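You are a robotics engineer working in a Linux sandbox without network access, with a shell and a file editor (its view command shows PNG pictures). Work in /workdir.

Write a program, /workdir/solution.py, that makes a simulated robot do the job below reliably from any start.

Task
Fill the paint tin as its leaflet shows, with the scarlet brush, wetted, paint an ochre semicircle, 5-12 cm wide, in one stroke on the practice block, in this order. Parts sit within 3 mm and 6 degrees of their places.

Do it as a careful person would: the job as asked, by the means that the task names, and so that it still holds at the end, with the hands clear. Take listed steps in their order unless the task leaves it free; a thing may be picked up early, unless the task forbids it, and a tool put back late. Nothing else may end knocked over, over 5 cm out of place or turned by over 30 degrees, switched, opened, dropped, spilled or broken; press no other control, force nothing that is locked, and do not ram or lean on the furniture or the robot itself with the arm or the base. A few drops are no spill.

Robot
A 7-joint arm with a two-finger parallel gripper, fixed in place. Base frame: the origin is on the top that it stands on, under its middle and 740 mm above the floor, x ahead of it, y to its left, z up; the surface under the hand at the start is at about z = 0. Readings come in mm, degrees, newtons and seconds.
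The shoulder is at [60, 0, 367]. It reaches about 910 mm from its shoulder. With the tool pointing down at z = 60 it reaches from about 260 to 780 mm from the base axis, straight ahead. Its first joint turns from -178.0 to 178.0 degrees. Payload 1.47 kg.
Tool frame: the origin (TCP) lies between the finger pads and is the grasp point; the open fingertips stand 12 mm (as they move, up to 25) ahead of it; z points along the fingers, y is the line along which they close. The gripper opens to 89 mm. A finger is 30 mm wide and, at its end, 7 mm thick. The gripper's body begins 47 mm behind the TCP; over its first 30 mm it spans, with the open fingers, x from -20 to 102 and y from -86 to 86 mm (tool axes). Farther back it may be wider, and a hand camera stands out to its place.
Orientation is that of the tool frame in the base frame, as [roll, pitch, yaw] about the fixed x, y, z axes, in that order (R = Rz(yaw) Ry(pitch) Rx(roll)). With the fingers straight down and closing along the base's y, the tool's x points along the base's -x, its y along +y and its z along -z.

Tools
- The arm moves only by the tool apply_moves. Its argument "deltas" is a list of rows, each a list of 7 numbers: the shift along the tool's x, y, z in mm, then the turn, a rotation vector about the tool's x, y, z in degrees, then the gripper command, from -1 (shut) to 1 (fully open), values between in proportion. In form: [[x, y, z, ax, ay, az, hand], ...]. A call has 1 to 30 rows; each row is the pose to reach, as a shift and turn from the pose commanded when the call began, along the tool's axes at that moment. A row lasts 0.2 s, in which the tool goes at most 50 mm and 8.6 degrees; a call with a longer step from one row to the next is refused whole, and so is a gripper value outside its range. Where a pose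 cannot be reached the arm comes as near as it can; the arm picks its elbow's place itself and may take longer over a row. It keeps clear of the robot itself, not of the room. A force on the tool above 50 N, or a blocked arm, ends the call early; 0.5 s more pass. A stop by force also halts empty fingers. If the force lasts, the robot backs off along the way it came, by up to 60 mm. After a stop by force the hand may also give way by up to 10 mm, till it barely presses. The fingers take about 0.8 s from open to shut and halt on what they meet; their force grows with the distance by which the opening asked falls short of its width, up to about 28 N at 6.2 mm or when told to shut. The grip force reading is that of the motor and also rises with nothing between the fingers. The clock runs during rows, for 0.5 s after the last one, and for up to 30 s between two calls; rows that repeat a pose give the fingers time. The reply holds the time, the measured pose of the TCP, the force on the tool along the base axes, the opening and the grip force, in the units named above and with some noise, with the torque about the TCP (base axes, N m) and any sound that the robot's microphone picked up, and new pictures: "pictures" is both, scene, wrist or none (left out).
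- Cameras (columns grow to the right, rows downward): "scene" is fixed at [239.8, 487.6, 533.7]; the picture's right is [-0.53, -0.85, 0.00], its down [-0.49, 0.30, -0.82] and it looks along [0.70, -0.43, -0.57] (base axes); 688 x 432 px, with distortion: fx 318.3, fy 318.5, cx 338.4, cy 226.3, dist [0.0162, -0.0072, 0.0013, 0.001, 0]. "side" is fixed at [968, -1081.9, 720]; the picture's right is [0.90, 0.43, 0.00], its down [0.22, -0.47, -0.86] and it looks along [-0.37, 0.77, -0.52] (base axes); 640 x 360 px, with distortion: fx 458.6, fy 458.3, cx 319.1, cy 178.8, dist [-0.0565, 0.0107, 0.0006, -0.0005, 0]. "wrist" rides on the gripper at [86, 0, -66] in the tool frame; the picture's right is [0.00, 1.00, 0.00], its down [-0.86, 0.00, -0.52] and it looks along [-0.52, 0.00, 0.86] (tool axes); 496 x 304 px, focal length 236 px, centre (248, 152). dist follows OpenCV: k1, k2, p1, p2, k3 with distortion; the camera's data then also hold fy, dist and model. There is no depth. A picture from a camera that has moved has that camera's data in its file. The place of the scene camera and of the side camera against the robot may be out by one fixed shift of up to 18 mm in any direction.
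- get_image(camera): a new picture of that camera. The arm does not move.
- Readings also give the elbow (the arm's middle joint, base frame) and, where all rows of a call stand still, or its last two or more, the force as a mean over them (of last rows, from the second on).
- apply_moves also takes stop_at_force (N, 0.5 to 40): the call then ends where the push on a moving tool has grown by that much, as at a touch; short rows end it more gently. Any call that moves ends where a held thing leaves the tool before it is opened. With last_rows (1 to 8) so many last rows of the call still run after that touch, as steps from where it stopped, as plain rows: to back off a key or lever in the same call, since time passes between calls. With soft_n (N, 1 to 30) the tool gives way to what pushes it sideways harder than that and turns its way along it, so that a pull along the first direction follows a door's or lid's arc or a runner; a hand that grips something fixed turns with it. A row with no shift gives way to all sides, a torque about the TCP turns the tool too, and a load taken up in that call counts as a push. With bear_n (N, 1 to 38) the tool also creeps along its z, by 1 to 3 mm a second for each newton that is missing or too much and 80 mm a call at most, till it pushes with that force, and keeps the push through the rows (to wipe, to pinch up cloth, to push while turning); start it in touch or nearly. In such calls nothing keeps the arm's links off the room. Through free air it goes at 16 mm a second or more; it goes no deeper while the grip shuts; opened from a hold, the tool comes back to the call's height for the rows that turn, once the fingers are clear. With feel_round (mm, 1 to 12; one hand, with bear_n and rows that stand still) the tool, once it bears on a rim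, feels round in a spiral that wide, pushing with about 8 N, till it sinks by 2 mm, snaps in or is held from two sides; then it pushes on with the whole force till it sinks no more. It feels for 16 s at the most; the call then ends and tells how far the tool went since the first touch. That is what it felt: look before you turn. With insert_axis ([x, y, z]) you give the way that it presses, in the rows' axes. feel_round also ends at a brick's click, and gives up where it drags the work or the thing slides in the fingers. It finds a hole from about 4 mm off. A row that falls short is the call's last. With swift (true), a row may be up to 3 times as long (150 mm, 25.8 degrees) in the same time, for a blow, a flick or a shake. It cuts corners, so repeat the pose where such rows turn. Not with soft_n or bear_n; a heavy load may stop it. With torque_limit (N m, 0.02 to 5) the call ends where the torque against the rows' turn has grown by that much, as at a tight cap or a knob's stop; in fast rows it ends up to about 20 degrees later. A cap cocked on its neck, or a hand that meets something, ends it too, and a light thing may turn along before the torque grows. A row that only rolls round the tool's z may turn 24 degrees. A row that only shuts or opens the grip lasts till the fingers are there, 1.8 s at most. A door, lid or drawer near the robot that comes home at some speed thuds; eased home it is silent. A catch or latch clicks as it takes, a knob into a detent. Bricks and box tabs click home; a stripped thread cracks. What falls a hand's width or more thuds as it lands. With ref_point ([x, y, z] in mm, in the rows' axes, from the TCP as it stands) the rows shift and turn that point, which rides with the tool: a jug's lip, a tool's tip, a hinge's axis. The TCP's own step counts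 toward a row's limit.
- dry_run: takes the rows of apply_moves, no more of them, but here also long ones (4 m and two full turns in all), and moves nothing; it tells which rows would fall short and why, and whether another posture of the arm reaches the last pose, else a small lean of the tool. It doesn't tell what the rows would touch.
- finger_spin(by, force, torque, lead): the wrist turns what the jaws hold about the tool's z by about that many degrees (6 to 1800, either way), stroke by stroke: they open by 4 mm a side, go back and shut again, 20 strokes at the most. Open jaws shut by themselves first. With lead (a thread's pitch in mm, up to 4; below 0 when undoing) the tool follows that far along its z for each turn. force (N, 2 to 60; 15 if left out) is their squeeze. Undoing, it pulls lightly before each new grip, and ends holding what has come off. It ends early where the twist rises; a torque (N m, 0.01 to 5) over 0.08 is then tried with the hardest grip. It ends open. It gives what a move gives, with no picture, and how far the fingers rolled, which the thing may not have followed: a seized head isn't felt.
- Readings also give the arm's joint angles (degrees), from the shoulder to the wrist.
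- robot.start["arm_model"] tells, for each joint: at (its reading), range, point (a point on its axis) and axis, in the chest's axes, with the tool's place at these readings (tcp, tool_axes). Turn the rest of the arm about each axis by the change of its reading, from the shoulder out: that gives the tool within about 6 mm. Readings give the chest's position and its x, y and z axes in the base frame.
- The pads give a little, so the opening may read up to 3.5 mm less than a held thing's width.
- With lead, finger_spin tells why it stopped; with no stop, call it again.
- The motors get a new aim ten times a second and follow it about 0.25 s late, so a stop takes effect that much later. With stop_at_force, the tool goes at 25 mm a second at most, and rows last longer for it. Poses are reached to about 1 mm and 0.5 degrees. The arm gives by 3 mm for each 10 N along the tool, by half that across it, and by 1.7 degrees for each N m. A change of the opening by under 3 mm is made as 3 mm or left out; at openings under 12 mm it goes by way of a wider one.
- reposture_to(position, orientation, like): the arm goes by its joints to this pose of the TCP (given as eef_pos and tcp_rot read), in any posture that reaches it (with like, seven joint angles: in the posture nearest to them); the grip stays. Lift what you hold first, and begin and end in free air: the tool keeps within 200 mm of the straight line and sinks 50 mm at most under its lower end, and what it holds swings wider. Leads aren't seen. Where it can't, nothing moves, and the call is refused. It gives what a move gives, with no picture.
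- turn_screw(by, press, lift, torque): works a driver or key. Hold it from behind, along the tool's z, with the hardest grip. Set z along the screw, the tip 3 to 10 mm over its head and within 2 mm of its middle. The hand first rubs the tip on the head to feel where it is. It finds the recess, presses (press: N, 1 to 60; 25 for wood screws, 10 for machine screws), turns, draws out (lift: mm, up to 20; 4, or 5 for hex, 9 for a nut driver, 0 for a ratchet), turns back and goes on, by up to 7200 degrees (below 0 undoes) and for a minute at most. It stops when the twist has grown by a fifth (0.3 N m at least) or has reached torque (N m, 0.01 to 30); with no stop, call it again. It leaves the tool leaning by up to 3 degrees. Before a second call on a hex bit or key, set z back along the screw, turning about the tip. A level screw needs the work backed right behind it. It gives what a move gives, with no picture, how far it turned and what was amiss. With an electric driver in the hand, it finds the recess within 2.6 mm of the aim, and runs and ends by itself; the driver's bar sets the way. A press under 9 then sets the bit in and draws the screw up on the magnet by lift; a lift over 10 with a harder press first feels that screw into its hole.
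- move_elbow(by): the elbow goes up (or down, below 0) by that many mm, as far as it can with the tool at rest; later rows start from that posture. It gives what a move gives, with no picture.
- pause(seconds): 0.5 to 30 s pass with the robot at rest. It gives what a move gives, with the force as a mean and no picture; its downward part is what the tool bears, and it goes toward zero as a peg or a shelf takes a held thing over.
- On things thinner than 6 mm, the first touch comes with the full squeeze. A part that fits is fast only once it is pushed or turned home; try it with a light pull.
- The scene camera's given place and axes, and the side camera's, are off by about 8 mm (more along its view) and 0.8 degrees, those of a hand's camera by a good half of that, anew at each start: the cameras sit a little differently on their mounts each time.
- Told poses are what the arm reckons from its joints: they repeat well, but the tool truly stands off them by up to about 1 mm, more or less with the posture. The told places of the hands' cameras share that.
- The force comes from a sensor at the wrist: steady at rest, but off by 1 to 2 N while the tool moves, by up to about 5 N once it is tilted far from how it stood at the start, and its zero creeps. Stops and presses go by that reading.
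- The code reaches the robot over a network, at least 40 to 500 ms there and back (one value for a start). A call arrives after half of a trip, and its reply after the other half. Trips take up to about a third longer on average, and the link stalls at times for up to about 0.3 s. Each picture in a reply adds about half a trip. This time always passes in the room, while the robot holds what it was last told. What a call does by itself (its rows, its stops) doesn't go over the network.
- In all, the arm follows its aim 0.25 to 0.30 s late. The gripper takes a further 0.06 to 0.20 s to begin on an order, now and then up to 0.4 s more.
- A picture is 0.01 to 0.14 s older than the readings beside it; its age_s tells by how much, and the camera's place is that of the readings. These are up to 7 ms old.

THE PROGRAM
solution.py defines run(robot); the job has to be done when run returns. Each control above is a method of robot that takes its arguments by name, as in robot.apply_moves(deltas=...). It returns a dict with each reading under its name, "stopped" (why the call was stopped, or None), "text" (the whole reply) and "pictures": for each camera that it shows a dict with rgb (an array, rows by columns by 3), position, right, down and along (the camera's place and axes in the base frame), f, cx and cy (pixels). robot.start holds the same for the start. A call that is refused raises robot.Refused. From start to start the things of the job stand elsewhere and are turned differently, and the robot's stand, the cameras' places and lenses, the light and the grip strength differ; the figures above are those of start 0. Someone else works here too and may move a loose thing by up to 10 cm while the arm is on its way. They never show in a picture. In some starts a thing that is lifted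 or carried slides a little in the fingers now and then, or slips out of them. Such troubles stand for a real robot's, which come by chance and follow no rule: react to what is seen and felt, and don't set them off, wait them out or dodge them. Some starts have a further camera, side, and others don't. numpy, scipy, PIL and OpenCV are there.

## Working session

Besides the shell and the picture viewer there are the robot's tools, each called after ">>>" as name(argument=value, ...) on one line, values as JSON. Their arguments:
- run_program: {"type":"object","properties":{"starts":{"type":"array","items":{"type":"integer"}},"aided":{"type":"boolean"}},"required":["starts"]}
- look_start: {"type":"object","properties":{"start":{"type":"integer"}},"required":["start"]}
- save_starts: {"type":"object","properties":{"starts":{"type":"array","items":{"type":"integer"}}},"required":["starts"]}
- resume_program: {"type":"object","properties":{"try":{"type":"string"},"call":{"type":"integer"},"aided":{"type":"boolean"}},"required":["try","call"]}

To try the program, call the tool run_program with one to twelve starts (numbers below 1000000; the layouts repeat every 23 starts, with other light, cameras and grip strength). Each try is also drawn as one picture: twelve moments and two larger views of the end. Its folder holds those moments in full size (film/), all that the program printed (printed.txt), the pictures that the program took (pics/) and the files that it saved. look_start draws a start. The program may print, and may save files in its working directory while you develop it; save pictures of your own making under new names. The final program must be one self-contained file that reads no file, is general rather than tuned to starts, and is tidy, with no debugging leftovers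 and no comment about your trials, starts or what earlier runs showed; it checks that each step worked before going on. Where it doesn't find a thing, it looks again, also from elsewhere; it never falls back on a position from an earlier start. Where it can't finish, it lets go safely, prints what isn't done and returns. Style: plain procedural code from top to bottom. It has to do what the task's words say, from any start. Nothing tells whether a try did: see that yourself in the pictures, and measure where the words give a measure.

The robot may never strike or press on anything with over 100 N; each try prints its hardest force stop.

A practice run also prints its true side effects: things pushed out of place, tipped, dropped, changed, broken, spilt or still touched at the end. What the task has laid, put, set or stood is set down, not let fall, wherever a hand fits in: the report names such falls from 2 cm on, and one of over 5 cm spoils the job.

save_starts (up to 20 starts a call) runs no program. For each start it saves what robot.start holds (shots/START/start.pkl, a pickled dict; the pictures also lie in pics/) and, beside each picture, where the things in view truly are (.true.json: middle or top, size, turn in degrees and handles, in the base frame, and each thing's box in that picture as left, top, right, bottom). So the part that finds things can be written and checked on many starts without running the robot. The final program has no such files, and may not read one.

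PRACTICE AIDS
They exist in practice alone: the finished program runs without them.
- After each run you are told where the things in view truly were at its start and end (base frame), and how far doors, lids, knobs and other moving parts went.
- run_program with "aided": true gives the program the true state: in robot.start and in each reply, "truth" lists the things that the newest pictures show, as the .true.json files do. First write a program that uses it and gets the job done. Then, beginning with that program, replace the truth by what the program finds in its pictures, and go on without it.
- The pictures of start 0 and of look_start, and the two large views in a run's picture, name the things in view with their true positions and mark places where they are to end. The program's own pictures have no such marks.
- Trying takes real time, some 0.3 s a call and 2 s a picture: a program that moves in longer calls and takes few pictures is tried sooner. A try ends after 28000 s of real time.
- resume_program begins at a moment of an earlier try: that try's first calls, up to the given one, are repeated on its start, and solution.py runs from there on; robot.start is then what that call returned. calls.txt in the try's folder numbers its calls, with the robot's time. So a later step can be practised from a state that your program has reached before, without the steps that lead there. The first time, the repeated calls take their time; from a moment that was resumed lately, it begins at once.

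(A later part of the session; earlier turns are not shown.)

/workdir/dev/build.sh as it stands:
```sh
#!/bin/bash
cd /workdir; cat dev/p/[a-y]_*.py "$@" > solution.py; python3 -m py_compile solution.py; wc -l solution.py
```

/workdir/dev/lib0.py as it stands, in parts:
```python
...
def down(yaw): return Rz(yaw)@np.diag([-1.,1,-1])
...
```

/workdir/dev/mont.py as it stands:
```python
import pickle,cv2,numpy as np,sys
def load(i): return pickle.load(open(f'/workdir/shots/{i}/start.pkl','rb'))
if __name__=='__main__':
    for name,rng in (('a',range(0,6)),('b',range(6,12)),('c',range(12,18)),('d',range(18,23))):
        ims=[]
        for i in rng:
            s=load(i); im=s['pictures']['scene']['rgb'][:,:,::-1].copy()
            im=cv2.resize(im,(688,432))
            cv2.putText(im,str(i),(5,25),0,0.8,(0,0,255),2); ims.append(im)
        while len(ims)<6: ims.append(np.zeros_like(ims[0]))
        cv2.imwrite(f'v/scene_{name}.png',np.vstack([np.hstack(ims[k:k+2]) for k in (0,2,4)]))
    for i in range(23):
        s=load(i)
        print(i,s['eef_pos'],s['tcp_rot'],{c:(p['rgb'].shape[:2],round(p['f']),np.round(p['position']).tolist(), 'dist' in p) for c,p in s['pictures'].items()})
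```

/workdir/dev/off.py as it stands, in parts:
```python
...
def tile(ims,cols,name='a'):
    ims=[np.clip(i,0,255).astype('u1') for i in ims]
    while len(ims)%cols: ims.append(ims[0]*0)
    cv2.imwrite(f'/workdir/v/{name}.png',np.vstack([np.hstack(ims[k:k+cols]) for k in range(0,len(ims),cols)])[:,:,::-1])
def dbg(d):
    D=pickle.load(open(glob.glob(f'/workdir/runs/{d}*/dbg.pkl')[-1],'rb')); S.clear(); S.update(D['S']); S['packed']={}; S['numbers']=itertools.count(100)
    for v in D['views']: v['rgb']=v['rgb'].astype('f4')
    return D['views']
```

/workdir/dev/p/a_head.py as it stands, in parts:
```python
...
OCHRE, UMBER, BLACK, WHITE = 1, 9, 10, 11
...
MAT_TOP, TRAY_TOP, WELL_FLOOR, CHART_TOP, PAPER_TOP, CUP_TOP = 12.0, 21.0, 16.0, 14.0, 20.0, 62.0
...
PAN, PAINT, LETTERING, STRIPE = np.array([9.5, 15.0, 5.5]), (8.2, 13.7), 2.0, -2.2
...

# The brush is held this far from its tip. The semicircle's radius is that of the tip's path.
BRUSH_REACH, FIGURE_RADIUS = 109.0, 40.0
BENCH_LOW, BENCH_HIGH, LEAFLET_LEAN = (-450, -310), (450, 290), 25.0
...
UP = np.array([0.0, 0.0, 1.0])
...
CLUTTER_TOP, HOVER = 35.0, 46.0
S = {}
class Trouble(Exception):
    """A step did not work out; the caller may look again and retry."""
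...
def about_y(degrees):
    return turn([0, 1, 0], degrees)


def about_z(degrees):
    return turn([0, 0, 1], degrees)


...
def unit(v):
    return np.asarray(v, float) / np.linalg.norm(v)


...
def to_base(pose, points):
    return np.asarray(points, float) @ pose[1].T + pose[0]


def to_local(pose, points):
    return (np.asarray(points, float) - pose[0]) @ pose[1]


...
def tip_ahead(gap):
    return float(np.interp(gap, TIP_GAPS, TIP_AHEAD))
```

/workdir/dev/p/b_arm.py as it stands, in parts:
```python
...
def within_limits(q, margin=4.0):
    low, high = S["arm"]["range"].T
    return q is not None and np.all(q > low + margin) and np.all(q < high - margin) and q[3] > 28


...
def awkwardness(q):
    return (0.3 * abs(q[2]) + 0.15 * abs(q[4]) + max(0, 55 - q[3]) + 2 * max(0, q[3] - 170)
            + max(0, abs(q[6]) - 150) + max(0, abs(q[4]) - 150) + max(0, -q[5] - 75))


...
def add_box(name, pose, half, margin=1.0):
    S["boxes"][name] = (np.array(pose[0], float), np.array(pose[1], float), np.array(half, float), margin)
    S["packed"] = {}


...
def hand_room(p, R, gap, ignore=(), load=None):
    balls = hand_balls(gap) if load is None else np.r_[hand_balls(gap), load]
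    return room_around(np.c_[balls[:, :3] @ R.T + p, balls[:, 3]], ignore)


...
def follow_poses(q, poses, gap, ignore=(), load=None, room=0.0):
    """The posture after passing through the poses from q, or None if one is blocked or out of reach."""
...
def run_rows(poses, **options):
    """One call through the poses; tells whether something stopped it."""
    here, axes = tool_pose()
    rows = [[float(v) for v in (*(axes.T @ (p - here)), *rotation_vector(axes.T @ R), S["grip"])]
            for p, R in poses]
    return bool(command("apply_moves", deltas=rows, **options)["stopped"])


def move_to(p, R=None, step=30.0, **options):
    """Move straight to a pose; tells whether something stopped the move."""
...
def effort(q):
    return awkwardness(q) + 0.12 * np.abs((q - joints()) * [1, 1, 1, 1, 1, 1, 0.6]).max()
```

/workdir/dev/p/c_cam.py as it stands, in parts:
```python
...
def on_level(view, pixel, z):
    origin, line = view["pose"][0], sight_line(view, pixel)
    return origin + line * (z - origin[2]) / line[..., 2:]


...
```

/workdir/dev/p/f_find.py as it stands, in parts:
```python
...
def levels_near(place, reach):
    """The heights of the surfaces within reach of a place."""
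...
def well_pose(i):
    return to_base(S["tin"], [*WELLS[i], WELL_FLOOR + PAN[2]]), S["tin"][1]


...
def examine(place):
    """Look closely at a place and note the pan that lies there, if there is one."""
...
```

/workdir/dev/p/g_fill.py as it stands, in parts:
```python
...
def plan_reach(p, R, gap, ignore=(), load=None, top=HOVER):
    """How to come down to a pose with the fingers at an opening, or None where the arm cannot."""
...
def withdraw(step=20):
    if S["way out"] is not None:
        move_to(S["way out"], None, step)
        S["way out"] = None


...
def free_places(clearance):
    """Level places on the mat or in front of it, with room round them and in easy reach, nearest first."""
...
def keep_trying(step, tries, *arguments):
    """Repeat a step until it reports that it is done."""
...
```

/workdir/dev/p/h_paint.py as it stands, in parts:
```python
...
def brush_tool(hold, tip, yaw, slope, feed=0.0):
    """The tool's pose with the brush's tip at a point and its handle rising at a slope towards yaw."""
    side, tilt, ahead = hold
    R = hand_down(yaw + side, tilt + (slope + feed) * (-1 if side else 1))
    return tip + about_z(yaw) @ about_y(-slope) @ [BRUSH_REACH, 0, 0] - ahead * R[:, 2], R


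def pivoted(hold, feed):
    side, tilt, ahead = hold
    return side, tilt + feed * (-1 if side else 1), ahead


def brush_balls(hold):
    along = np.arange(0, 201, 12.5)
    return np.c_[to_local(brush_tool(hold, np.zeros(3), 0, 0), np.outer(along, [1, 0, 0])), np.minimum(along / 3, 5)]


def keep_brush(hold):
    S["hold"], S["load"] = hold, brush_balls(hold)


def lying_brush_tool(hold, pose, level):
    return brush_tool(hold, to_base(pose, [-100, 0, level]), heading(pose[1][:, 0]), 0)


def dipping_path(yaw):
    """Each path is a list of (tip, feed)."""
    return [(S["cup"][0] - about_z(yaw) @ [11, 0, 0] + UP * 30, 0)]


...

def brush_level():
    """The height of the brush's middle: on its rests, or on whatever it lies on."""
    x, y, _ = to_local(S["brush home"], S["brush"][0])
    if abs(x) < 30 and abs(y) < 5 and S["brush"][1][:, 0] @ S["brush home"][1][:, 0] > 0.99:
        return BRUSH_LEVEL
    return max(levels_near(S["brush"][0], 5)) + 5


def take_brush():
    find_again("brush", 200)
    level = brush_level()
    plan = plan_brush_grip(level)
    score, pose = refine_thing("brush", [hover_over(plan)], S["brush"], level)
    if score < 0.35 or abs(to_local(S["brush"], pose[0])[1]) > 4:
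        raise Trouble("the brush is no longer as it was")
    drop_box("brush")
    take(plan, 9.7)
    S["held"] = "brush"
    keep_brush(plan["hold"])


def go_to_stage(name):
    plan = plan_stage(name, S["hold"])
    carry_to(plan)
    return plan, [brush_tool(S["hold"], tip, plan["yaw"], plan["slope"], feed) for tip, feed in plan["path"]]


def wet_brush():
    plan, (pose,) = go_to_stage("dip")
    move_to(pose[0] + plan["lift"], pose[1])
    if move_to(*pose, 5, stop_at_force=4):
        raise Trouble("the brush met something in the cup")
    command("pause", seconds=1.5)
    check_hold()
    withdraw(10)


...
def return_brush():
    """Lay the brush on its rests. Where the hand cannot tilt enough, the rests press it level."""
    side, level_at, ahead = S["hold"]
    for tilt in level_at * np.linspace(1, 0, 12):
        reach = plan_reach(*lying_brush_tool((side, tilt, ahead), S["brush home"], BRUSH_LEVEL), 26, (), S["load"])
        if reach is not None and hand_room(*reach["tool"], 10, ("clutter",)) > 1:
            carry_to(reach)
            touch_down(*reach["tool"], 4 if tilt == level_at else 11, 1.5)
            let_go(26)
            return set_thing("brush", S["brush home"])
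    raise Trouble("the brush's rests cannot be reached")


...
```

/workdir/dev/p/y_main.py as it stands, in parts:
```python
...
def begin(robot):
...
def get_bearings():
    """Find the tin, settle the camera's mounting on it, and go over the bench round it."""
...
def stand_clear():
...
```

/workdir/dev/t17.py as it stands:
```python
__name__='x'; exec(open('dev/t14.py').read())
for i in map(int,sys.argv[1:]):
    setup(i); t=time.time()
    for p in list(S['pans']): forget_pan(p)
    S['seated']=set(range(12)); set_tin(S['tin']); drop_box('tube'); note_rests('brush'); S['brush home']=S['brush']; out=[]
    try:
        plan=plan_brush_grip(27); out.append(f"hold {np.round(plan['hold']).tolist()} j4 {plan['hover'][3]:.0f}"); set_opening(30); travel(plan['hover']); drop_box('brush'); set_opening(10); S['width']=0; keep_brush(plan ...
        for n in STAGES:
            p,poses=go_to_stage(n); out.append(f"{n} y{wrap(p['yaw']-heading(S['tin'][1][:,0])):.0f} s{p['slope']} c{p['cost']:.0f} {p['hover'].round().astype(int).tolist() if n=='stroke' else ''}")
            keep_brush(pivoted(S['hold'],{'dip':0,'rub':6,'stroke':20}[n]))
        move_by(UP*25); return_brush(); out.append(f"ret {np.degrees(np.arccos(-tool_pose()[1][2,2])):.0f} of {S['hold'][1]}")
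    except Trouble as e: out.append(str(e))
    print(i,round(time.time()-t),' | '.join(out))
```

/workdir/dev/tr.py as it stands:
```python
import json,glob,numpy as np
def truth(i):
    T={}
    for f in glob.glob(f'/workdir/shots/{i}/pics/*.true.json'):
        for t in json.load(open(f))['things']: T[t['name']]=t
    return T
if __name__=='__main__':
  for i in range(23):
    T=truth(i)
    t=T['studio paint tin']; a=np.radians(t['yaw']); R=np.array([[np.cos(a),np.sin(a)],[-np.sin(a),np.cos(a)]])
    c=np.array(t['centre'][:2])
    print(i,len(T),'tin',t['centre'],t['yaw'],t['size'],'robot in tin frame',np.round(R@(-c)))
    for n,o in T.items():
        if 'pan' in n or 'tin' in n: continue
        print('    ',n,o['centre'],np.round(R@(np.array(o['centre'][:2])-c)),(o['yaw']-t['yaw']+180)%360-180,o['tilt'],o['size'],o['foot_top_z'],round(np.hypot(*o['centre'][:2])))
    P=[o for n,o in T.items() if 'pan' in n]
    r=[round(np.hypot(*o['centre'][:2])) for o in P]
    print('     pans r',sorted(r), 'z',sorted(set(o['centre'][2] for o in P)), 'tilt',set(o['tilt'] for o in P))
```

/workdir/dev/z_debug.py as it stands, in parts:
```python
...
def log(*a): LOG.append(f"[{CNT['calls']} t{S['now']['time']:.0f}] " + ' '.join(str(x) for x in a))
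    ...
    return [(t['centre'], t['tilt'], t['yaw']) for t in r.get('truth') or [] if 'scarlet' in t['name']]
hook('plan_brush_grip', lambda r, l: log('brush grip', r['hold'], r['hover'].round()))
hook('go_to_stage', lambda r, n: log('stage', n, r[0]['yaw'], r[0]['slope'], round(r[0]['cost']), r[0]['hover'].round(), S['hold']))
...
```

```bash
cd /workdir; cat > dev/ed.py <<'E'
def edit(p,*pairs):
    p='/workdir/dev/'+(p if p.startswith('z_') else 'p/'+p); s=open(p).read()
    for a,b in pairs:
        if isinstance(a,tuple):
            i=s.index(a[0]); j=s.index(a[1],i+1); s=s[:i]+b+s[j:]
        else:
            assert a in s,(p,a); s=s.replace(a,b)
    open(p,'w').write(s)
E
python3 - <<'E'
exec(open('/workdir/dev/ed.py').read())
edit('h_paint.py',(('def dipping_path','def brush_level'),'''def steepening_path(yaw):
    """Each path is a list of (tip, feed). This one presses the handle's end on a free place."""
    tip = S["free place"] + 2.5 * UP - about_z(yaw) @ about_y(25) @ [200, 0, 0]
    return [(tip, -feed) for feed in np.linspace(0, STEEPENING + 1.5, 13)]


def dipping_path(yaw):
    return [(S["cup"][0] - about_z(yaw) @ [11, 0, 0] + UP * 30, 0)]


def rubbing_path(yaw):
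    return [(to_base(well_pose(OCHRE), [0, 5 * np.sin(k * np.pi / 4), PAN[2]]), 2 + k / 5) for k in range(25)]


def figure(count):
    """The semicircle on the block: count steps over the arc, then back along its straight side."""
    centre, R = S["block"]
    R = R @ about_z(180 * (R[:, 0] @ S["tin"][1][:, 0] < 0))
    outward = ((centre - S["shoulder"]) * [1, 1, 0]) @ R
    shift = np.clip(unit(outward) * np.clip(380 - np.linalg.norm(outward), 0, 36), -21, 21)
    arc = [[-np.cos(angle), np.sin(angle) - 0.5, 0] for angle in np.linspace(0, np.pi, count + 1)]
    side = [[x, -0.5, 0] for x in np.linspace(1, -1, count // 2 + 1)]
    return to_base((centre + UP * PAPER_TOP, R), shift + FIGURE_RADIUS * np.array(arc + side))


def stroke_path(yaw):
    points = figure(16)
    points = np.r_[points[:1], points, points[-1:]]
    return list(zip(points, np.r_[0, np.linspace(3, 21, len(points) - 1)]))


# For each stage: its path, the slopes that suit it, and the height from which the brush comes down.
STAGES = {"steepen": (steepening_path, (-25,), HOVER), "dip": (dipping_path, (50, 45), CUP_TOP + 20),
          "rub": (rubbing_path, (40, 35), HOVER), "stroke": (stroke_path, (40, 33), HOVER)}


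def plan_stage(name, hold):
    """The direction and slope of the brush in which the arm best does a stage, or None."""
    path_for, slopes, top = STAGES[name]
    load, plans = brush_balls(hold), []
    for slope, yaw in itertools.product(slopes, range(0, 360, 20)):
        path = path_for(yaw)
        poses = [brush_tool(hold, tip, yaw, slope, feed) for tip, feed in path[::3] + path[-1:]]
        raised = load[to_base(poses[0], load[:, :3])[:, 2] > top + 20]
        room = min(hand_room(*pose, 10, ("clutter",), raised) for pose in poses)
        reach = plan_reach(*poses[0], 10, (), load, top) if room > 3 else None
        end = reach and follow_poses(reach["hover"], poses, 10, ("clutter",), room=1)
        if within_limits(end, 8) and within_limits(reach["hover"], 8):
            cost = awkwardness(reach["hover"]) + awkwardness(end) + 3 * (slopes[0] - slope) + 2 * max(0, 20 - room)
            plans.append({**reach, "yaw": yaw, "slope": slope, "path": path, "cost": cost})
    return min(plans, key=lambda plan: plan["cost"] + 0.5 * effort(plan["hover"]), default=None)


def plan_brush_grip(level):
    """How to take the brush so that all stages can be done, if need be after steepening it in the fingers."""
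    floor, plans = max(levels_near(S["brush"][0], 20)), []
    for side, tilt in ((180, 22), (180, 32), (180, 10), (0, -15), (0, 0), (0, 12), (0, 20), (0, 25), (0, 31)):
        spare = level - floor - 1.5 - 15 * abs(np.sin(np.radians(tilt)))
        hold = side, tilt, tip_ahead(10) - min(5, spare / np.cos(np.radians(tilt)))
        reach = plan_reach(*lying_brush_tool(hold, S["brush"], level), 30, ("brush",), brush_balls(hold))
        if spare > 1 and reach is not None:
            steepen = side == 0 and tilt > 0
            stages = [plan_stage(name, pivoted(hold, feed - STEEPENING * steepen))
                      for name, feed in (("dip", 0), ("rub", 0), ("stroke", 6))]
            if all(stages):
                cost = 2 * awkwardness(reach["hover"]) + sum(stage["cost"] for stage in stages) + 25 * steepen
                plans.append({**reach, "hold": hold, "steepen": steepen, "cost": cost})
    if not plans:
        raise Trouble("no way to hold the brush")
    return min(plans, key=lambda plan: plan["cost"])


'''),
('''    keep_brush(plan["hold"])

''','''    keep_brush(plan["hold"])
    return plan

'''),
('def wet_brush():','''def steepen_brush():
    """Pivot the brush in the fingers, so that its tip points more nearly the way that they do."""
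    for S["free place"] in free_places(60)[:12]:
        if plan_stage("steepen", S["hold"]) is not None:
            break
    plan, poses = go_to_stage("steepen")
    if move_to(*poses[0], 8, stop_at_force=8) or run_rows(poses, stop_at_force=15):
        raise Trouble("the brush did not pivot")
    keep_brush(pivoted(S["hold"], -STEEPENING))
    withdraw()


def wet_brush():'''),
('''    take_brush()
    wet_brush()''','''    if take_brush()["steepen"]:
        steepen_brush()
    wet_brush()'''),
('''    for tilt in level_at * np.linspace(1, 0, 12):
''','''    for tilt in level_at + np.array(sorted(range(-45, 46, 3), key=abs)):
'''))
edit('a_head.py',('''# The brush is held this far from its tip. The semicircle's radius is that of the tip's path.
BRUSH_REACH, FIGURE_RADIUS = 109.0, 40.0''','''# How far from its tip the brush is held, by what angle it is steepened, and the radius of the tip's path.
BRUSH_REACH, STEEPENING, FIGURE_RADIUS = 109.0, 23.0, 40.0'''))
edit('z_debug.py',("log('brush grip', r['hold'],","log('brush grip', r['hold'], r['steepen'], round(r['cost']),"))
s=open('/workdir/dev/t17.py').read()
s=s.replace("        for n in STAGES:\n","        if plan['steepen']: steepen_brush(); out.append(f\"steep {to_local(S['tin'],S['free place']).round()}\")\n        for n in list(STAGES)[1:]:\n").replace("{p['hover'].round().astype(int).tolist() if n=='stroke' else ''}","")
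open('/workdir/dev/t17.py','w').write(s)
E
python3 dev/t17.py 0 1 3 4 6 8 9 10 > /tmp/a.txt 2>&1 & python3 dev/t17.py 11 12 14 15 18 19 20 > /tmp/b.txt 2>&1; wait; cat /tmp/a.txt /tmp/b.txt
cat > dev/z_paint.py <<'E'

def _run(robot):
    begin(robot)
    global examine_spots
    real = examine_spots
    def only_ochre(spots, enough):
        c = np.array([t['centre'] for n, t in TR.items() if 'ochre' in n][0], float)
        pans = {n: t for n, t in TR.items() if 'pan' in n and 'ochre' not in n}
        for n, t in pans.items(): add_box(n, (np.array(t['centre'], float), about_z(t['yaw'])), PAN + [0, 0, 5 * (t['tilt'] > 0)])
        examine(c)
    examine_spots = only_ochre
    get_bearings(); examine_spots = real
    keep_trying(fill_well, 5, OCHRE)
    log('paint', keep_trying(paint, 1)); log('away', keep_trying(put_brush_away, 2)); stand_clear()
E
dev/build.sh dev/z_debug.py dev/z_paint.py
```

```text
0 12 hold [0.0, 25.0, 20.0] j4 69 | steep [ 100. -145.    0.] | dip y25 s50 c7  | rub y25 s40 c4  | stroke y25 s40 c7  | ret 28 of 28.0
1 9 hold [0.0, 25.0, 20.0] j4 58 | steep [ 100. -145.    0.] | dip y40 s50 c9  | rub y40 s40 c4  | stroke y20 s40 c1  | ret 28 of 28.0
3 18 hold [180.0, 22.0, 20.0] j4 162 | dip y-50 s50 c1  | rub y-30 s40 c0  | stroke y-10 s40 c7  | ret 4 of -4
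4 20 hold [180.0, 22.0, 20.0] j4 161 | dip y-49 s50 c0  | rub y-29 s40 c1  | stroke y-9 s40 c4  | ret 4 of -4
6 21 hold [180.0, 10.0, 20.0] j4 160 | dip y-66 s50 c0  | rub y-26 s40 c2  | stroke y-26 s40 c5  | ret 16 of -16
8 21 hold [180.0, 22.0, 20.0] j4 159 | dip y-64 s50 c0  | rub y-24 s40 c1  | stroke y-4 s40 c10  | ret 4 of -4
9 18 hold [180.0, 10.0, 20.0] j4 166 | dip y-70 s50 c1  | rub y-30 s40 c0  | stroke y10 s40 c12  | ret 16 of -16
10 22 hold [0.0, 0.0, 20.0] j4 167 | dip y136 s50 c1  | rub y156 s40 c2  | stroke y-164 s40 c22  | ret 26 of 26
11 21 hold [180.0, 10.0, 20.0] j4 163 | dip y-65 s50 c0  | rub y-25 s40 c1  | stroke y-5 s40 c8  | ret 16 of -16
12 9 hold [0.0, 25.0, 20.0] j4 60 | steep [ 100. -145.    0.] | dip y25 s50 c4  | rub y25 s40 c2  | stroke y5 s40 c9  | ret 28 of 28.0
14 20 hold [0.0, 0.0, 20.0] j4 165 | dip y130 s50 c0  | rub y150 s40 c4  | stroke y-170 s40 c22  | ret 26 of 26
15 20 hold [0.0, 0.0, 20.0] j4 165 | dip y129 s50 c4  | rub y149 s40 c1  | stroke y-171 s40 c25  | ret 26 of 26
18 7 hold [0.0, 25.0, 20.0] j4 47 | steep [ 100. -145.    0.] | dip y40 s50 c10  | rub y40 s40 c4  | stroke y20 s40 c1  | ret 28 of 28.0
19 21 hold [0.0, 0.0, 20.0] j4 169 | dip y132 s50 c4  | rub y152 s40 c0  | stroke y-168 s40 c25  | ret 26 of 26
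20 21 hold [180.0, 22.0, 20.0] j4 159 | dip y-65 s50 c1  | rub y-25 s40 c1  | stroke y-5 s40 c7  | ret 4 of -4
2023 solution.py
```

>>> run_program(starts=[12,9], aided=true)

```text
start 12: the program ran to its end; ended at 473 s after 230 calls; force stops 0; side effects: none; picture: runs/014_start12/film.png
truly, at the start (base frame, mm): studio paint tin middle [509.0, -184.0, 17.0], turned -45.0 degrees; lemon yellow whole pan middle [315.0, -36.0, 18.0], turned 124.0 degrees; yellow ochre whole pan middle [392.0, -32.0, 18.0], turned 62.0 degrees; orange whole pan middle [423.0, 23.0, 18.0], turned 138.0 degrees; cadmium red whole pan middle [450.0, 148.0, 18.0], turned -131.0 degrees; rose whole pan middle [296.0, 51.0, 18.0], turned 26.0 degrees; violet whole pan middle [306.0, -133.0, 10.0], turned -95.0 degrees; cobalt blue whole pan middle [320.0, 136.0, 18.0], turned -96.0 degrees; turquoise whole pan middle [231.0, 35.0, 18.0], turned 149.0 degrees; sap green whole pan middle [190.0, -201.0, 6.0], turned -172.0 degrees; burnt umber whole pan middle [191.0, -137.0, 6.0], turned -119.0 degrees; lamp black whole pan middle [239.0, -167.0, 6.0], turned 177.0 degrees; chinese white whole pan middle [563.0, 51.0, 18.0], turned 113.0 degrees; travel brush tube middle [474.0, 64.0, 24.0], turned -45.0 degrees; scarlet brush middle [767.0, -315.0, 27.0], turned 135.0 degrees; practice block middle [647.0, -336.0, 16.0], turned -45.0 degrees
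truly, at the end (base frame, mm): studio paint tin middle [509.0, -184.0, 17.0], turned -45.0 degrees; lemon yellow whole pan middle [315.0, -36.0, 18.0], turned 124.0 degrees; yellow ochre whole pan middle [509.0, -133.0, 22.0], turned 135.0 degrees; orange whole pan middle [423.0, 23.0, 18.0], turned 138.0 degrees; cadmium red whole pan middle [450.0, 148.0, 18.0], turned -131.0 degrees; rose whole pan middle [296.0, 51.0, 18.0], turned 26.0 degrees; violet whole pan middle [306.0, -133.0, 10.0], turned -95.0 degrees; cobalt blue whole pan middle [320.0, 136.0, 18.0], turned -96.0 degrees; turquoise whole pan middle [231.0, 35.0, 18.0], turned 149.0 degrees; sap green whole pan middle [190.0, -201.0, 6.0], turned -172.0 degrees; burnt umber whole pan middle [191.0, -137.0, 6.0], turned -119.0 degrees; lamp black whole pan middle [239.0, -167.0, 6.0], turned 177.0 degrees; chinese white whole pan middle [563.0, 51.0, 18.0], turned 113.0 degrees; travel brush tube middle [474.0, 64.0, 24.0], turned -45.0 degrees; scarlet brush middle [769.0, -317.0, 27.0], turned 135.0 degrees; practice block middle [647.0, -336.0, 16.0], turned -45.0 degrees
[224] Trying again: the block was not found
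real 439 cpu 46 calls 230 looks 62

start 9: the program ran to its end; ended at 297 s after 124 calls; force stops 0; side effects: none; picture: runs/014_start9/film.png
truly, at the start (base frame, mm): studio paint tin middle [230.0, 310.0, 17.0], turned -90.0 degrees; lemon yellow whole pan middle [154.0, 492.0, 18.0], turned -86.0 degrees; yellow ochre whole pan middle [205.0, 689.0, 18.0], turned -49.0 degrees; orange whole pan middle [452.0, 306.0, 18.0], turned -17.0 degrees; cadmium red whole pan middle [343.0, 601.0, 18.0], turned -24.0 degrees; rose whole pan middle [131.0, 641.0, 12.0], turned -126.0 degrees; violet whole pan middle [251.0, 442.0, 18.0], turned -94.0 degrees; cobalt blue whole pan middle [301.0, 680.0, 18.0], turned -172.0 degrees; turquoise whole pan middle [86.0, 504.0, 6.0], turned -45.0 degrees; sap green whole pan middle [219.0, 524.0, 18.0], turned -83.0 degrees; burnt umber whole pan middle [256.0, 672.0, 18.0], turned 4.0 degrees; lamp black whole pan middle [245.0, 608.0, 18.0], turned -112.0 degrees; chinese white whole pan middle [429.0, 519.0, 18.0], turned -16.0 degrees; travel brush tube middle [381.0, 510.0, 24.0], turned -90.0 degrees; scarlet brush middle [320.0, 35.0, 27.0], turned 90.0 degrees; practice block middle [220.0, 105.0, 16.0], turned -90.0 degrees
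truly, at the end (base frame, mm): studio paint tin middle [230.0, 310.0, 17.0], turned -90.0 degrees; lemon yellow whole pan middle [154.0, 492.0, 18.0], turned -86.0 degrees; yellow ochre whole pan middle [266.0, 346.0, 22.0], turned -90.0 degrees; orange whole pan middle [452.0, 306.0, 18.0], turned -17.0 degrees; cadmium red whole pan middle [343.0, 601.0, 18.0], turned -24.0 degrees; rose whole pan middle [131.0, 641.0, 12.0], turned -126.0 degrees; violet whole pan middle [251.0, 442.0, 18.0], turned -94.0 degrees; cobalt blue whole pan middle [301.0, 680.0, 18.0], turned -172.0 degrees; turquoise whole pan middle [86.0, 504.0, 6.0], turned -45.0 degrees; sap green whole pan middle [219.0, 524.0, 18.0], turned -83.0 degrees; burnt umber whole pan middle [256.0, 672.0, 18.0], turned 4.0 degrees; lamp black whole pan middle [245.0, 608.0, 18.0], turned -112.0 degrees; chinese white whole pan middle [429.0, 519.0, 18.0], turned -16.0 degrees; travel brush tube middle [381.0, 510.0, 24.0], turned -90.0 degrees; scarlet brush middle [320.0, 34.0, 27.0], turned 91.0 degrees; practice block middle [220.0, 105.0, 16.0], turned -90.0 degrees
real 297 cpu 43 calls 124 looks 32
```

```bash
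cd /workdir; for d in runs/014_start12 runs/014_start9; do cut -c1-150 $d/log.txt | grep -v "posture off\|tin True" | tail -n +3; echo; done; cat > dev/t16.py <<'E'
exec(open('dev/off.py').read())
ims=[]
for d in ('014_start12','014_start9'):
    V=dbg(d); ims+=[v['rgb'] for v in V if abs(to_local(S['block'],on_level(v,v['centre'],20))[:2]).max()<40][-2:]
tile(ims,2)
E
python3 dev/t16.py
```

```text
[64 t132] check_pan 1 v21 62.4 | yellow ochre w d[-0.3  0.4  0.5] tilt 0 yaw 62.0
[66 t136]   down err(tool) [0.2 0.7 0.1] rot [ 0.1 -0.  -0.3] 
[68 t139] took 30.1 26.7
[72 t150]   down err(tool) [-0.1  0.3 -4.4] rot [0.1 0.  0.1] stopped
[72 t150] touch 0.41 [0.2, -0.1, 0.5] 30.1
[75 t153] sits 1 True [ 0.2 -0.9  0. ] | yellow ochre w d[-0.3  0.1  0.5] tilt 0 yaw 135.0
[80 t163] found cup [149.9 140.2  -0.2] -44.9 v25 | scarlet brush d[  52.7 -123.4   27. ] tilt 91 yaw 135.0
[82 t166] found block [205.4  -9.8  -0.2] -44.9 v26 | practice block d[-0.7  1.  16. ] tilt 0 yaw -45.0
[82 t166] painted 0.0 v26
[84 t169] found brush [273.9  90.1  -0.2] -44.9 v27 | scarlet brush d[ 0.2 -0.4 27. ] tilt 91 yaw 135.0
[84 t169] brush grip (0, 25, 20.21) True 46 [-20.  69.  -5.  60. -12.  29.  33.]
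[87 t180] refine brush 0.74 [-0.5 -0.5  0. ]
[89 t184]   down err(tool) [-0.2  0.3  0.2] rot [-0.1 -0.2 -0. ] 
[91 t187] took 9.6 26.7
[93 t193] stage steepen 320 -25 0 [-41.  22.   0. 129.  -0.  29.  -1.] (0, 25, 20.21)
[94 t196]   down err(tool) [ 0.4 -0.2 -0.2] rot [-0.3  0.2  0.1] 
[95 t199] rows False [0.2, -0.4, -0.2] [-0.9  1.  -0.7]
[98 t205] stage dip 340 50 4 [-12.  47.  -3. 104.   9. -23.  -3.] (0, 2.0, 20.21)
[100 t210]   down err(tool) [-0.7 -0.3  0.5] rot [0.1 0.3 0.1] 
[103 t218] stage rub 340 40 2 [-14.  31.  -1. 142.   5. -38.  -0.] (0, 2.0, 20.21)
[105 t224]   down err(tool) [ 2.1 -0.3 -2.1] rot [-0.  -0.2 -0.1] stopped
[105 t224] touch -6.01 [0.3, -0.3, 0.4] 9.6
[106 t230] rows False [-0.2, -0.7, 1.0] [-0.9 -0.1  0. ]
[109 t236] stage stroke 320 33 31 [-20.  51.  -9. 102.  16. -17.  -1.] (0, np.float64(11.92416465407891), 20.21)
[111 t247] rows False [0.5, -0.1, -0.1] [ 0.   0.3 -0.5]
[116 t258]   down err(tool) [ 0.7 -0.9 -0.8] rot [0.  0.1 0.2] 
[116 t258] touch -0.45 [0.3, 0.0, -0.1] 9.6
[224 t457] find_again TROUBLE the block was not found
[224 t457] painted_share TROUBLE the block was not found
[224 t457] PRINT Trying again: the block was not found
[226 t464] paint False
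[229 t470] found brush [277.4  89.1  -0.2] -44.9 v61 | scarlet brush d[ 0.5  0.8 27. ] tilt 91 yaw 135.0
[229 t470] away True

[64 t147] check_pan 1 v22 130.9 | yellow ochre w d[-0.1  0.8  0.5] tilt 0 yaw -49.0
[66 t151]   down err(tool) [0.1 0.6 0.2] rot [ 0.   0.1 -0.1] 
[68 t155] took 30.0 27.9
[74 t168]   down err(tool) [ 0.3 -0.1 -4.3] rot [ 0.4 -0.3  0.1] stopped
[74 t168] touch 0.34 [0.7, -0.5, 0.3] 30.0
[77 t173] sits 1 True [-0.4 -0.4  0. ] | yellow ochre w d[0.  0.2 0.6] tilt 0 yaw -90.0
[82 t182] found cup [150.  139.1  -0.3] -89.9 v26 | scarlet brush d[ -49.3 -124.    27. ] tilt 91 yaw 90.0
[84 t186] found block [204.7  -9.8  -0.3] -89.9 v27 | practice block d[-0.4  0.7 16. ] tilt 0 yaw -90.0
[84 t186] painted 0.0 v27
[86 t191] found brush [274.1  89.3  -0.3] -89.9 v28 | scarlet brush d[ 0.5  0.1 27. ] tilt 91 yaw 90.0
[86 t191] brush grip (180, 10, 20.21) False 31 [   7.    6.    2.  166.   55.   12. -135.]
[89 t212] refine brush 0.77 [1.  0.5 0. ]
[91 t216]   down err(tool) [-0.7 -0.2 -0.2] rot [ 0.2  0.2 -0.3] 
[93 t220] took 9.6 28.6
[97 t228] stage dip 200 50 1 [ 25.  15.   0. 126.   4.  79.   4.] (180, 10, 20.21)
[99 t232]   down err(tool) [ 0.2  0.1 -0.3] rot [0.1 0.1 0.2] 
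[103 t241] stage rub 240 40 0 [ 59.  18.  -0. 128.  -0.  65.  -0.] (180, 10, 20.21)
[105 t247]   down err(tool) [-3.8  0.3 -7.1] rot [-0.2 -0.   0.3] stopped
[105 t247] touch -0.97 [1.9, -0.4, 0.2] 9.6
[106 t253] rows False [0.7, -1.0, 2.5] [-0.4  0.2  0.6]
[109 t258] stage stroke 280 40 12 [ 53.  -6.   0. 164. -33.  53. -20.] (180, np.float64(3.5361847027615836), 20.21)
[111 t270] rows False [2.5, 0.6, 0.6] [-0.7  0.7 -0.3]
[116 t280]   down err(tool) [-1.6  0.5 -7.1] rot [ 0.4 -0.1  0.1] stopped
[116 t280] touch 5.72 [0.9, -0.6, 0.0] 9.6
[121 t290] found block [204.7  -9.8  -0.3] -89.9 v30 | practice block d[-0.4  0.7 16. ] tilt 0 yaw -90.0
[121 t290] painted 1.0 v30
[121 t290] paint True
[123 t293] found brush [275.6  89.3  -0.3] -89.9 v31 | scarlet brush d[ 0.5  0.6 27. ] tilt 91 yaw 91.0
[123 t293] away True
```

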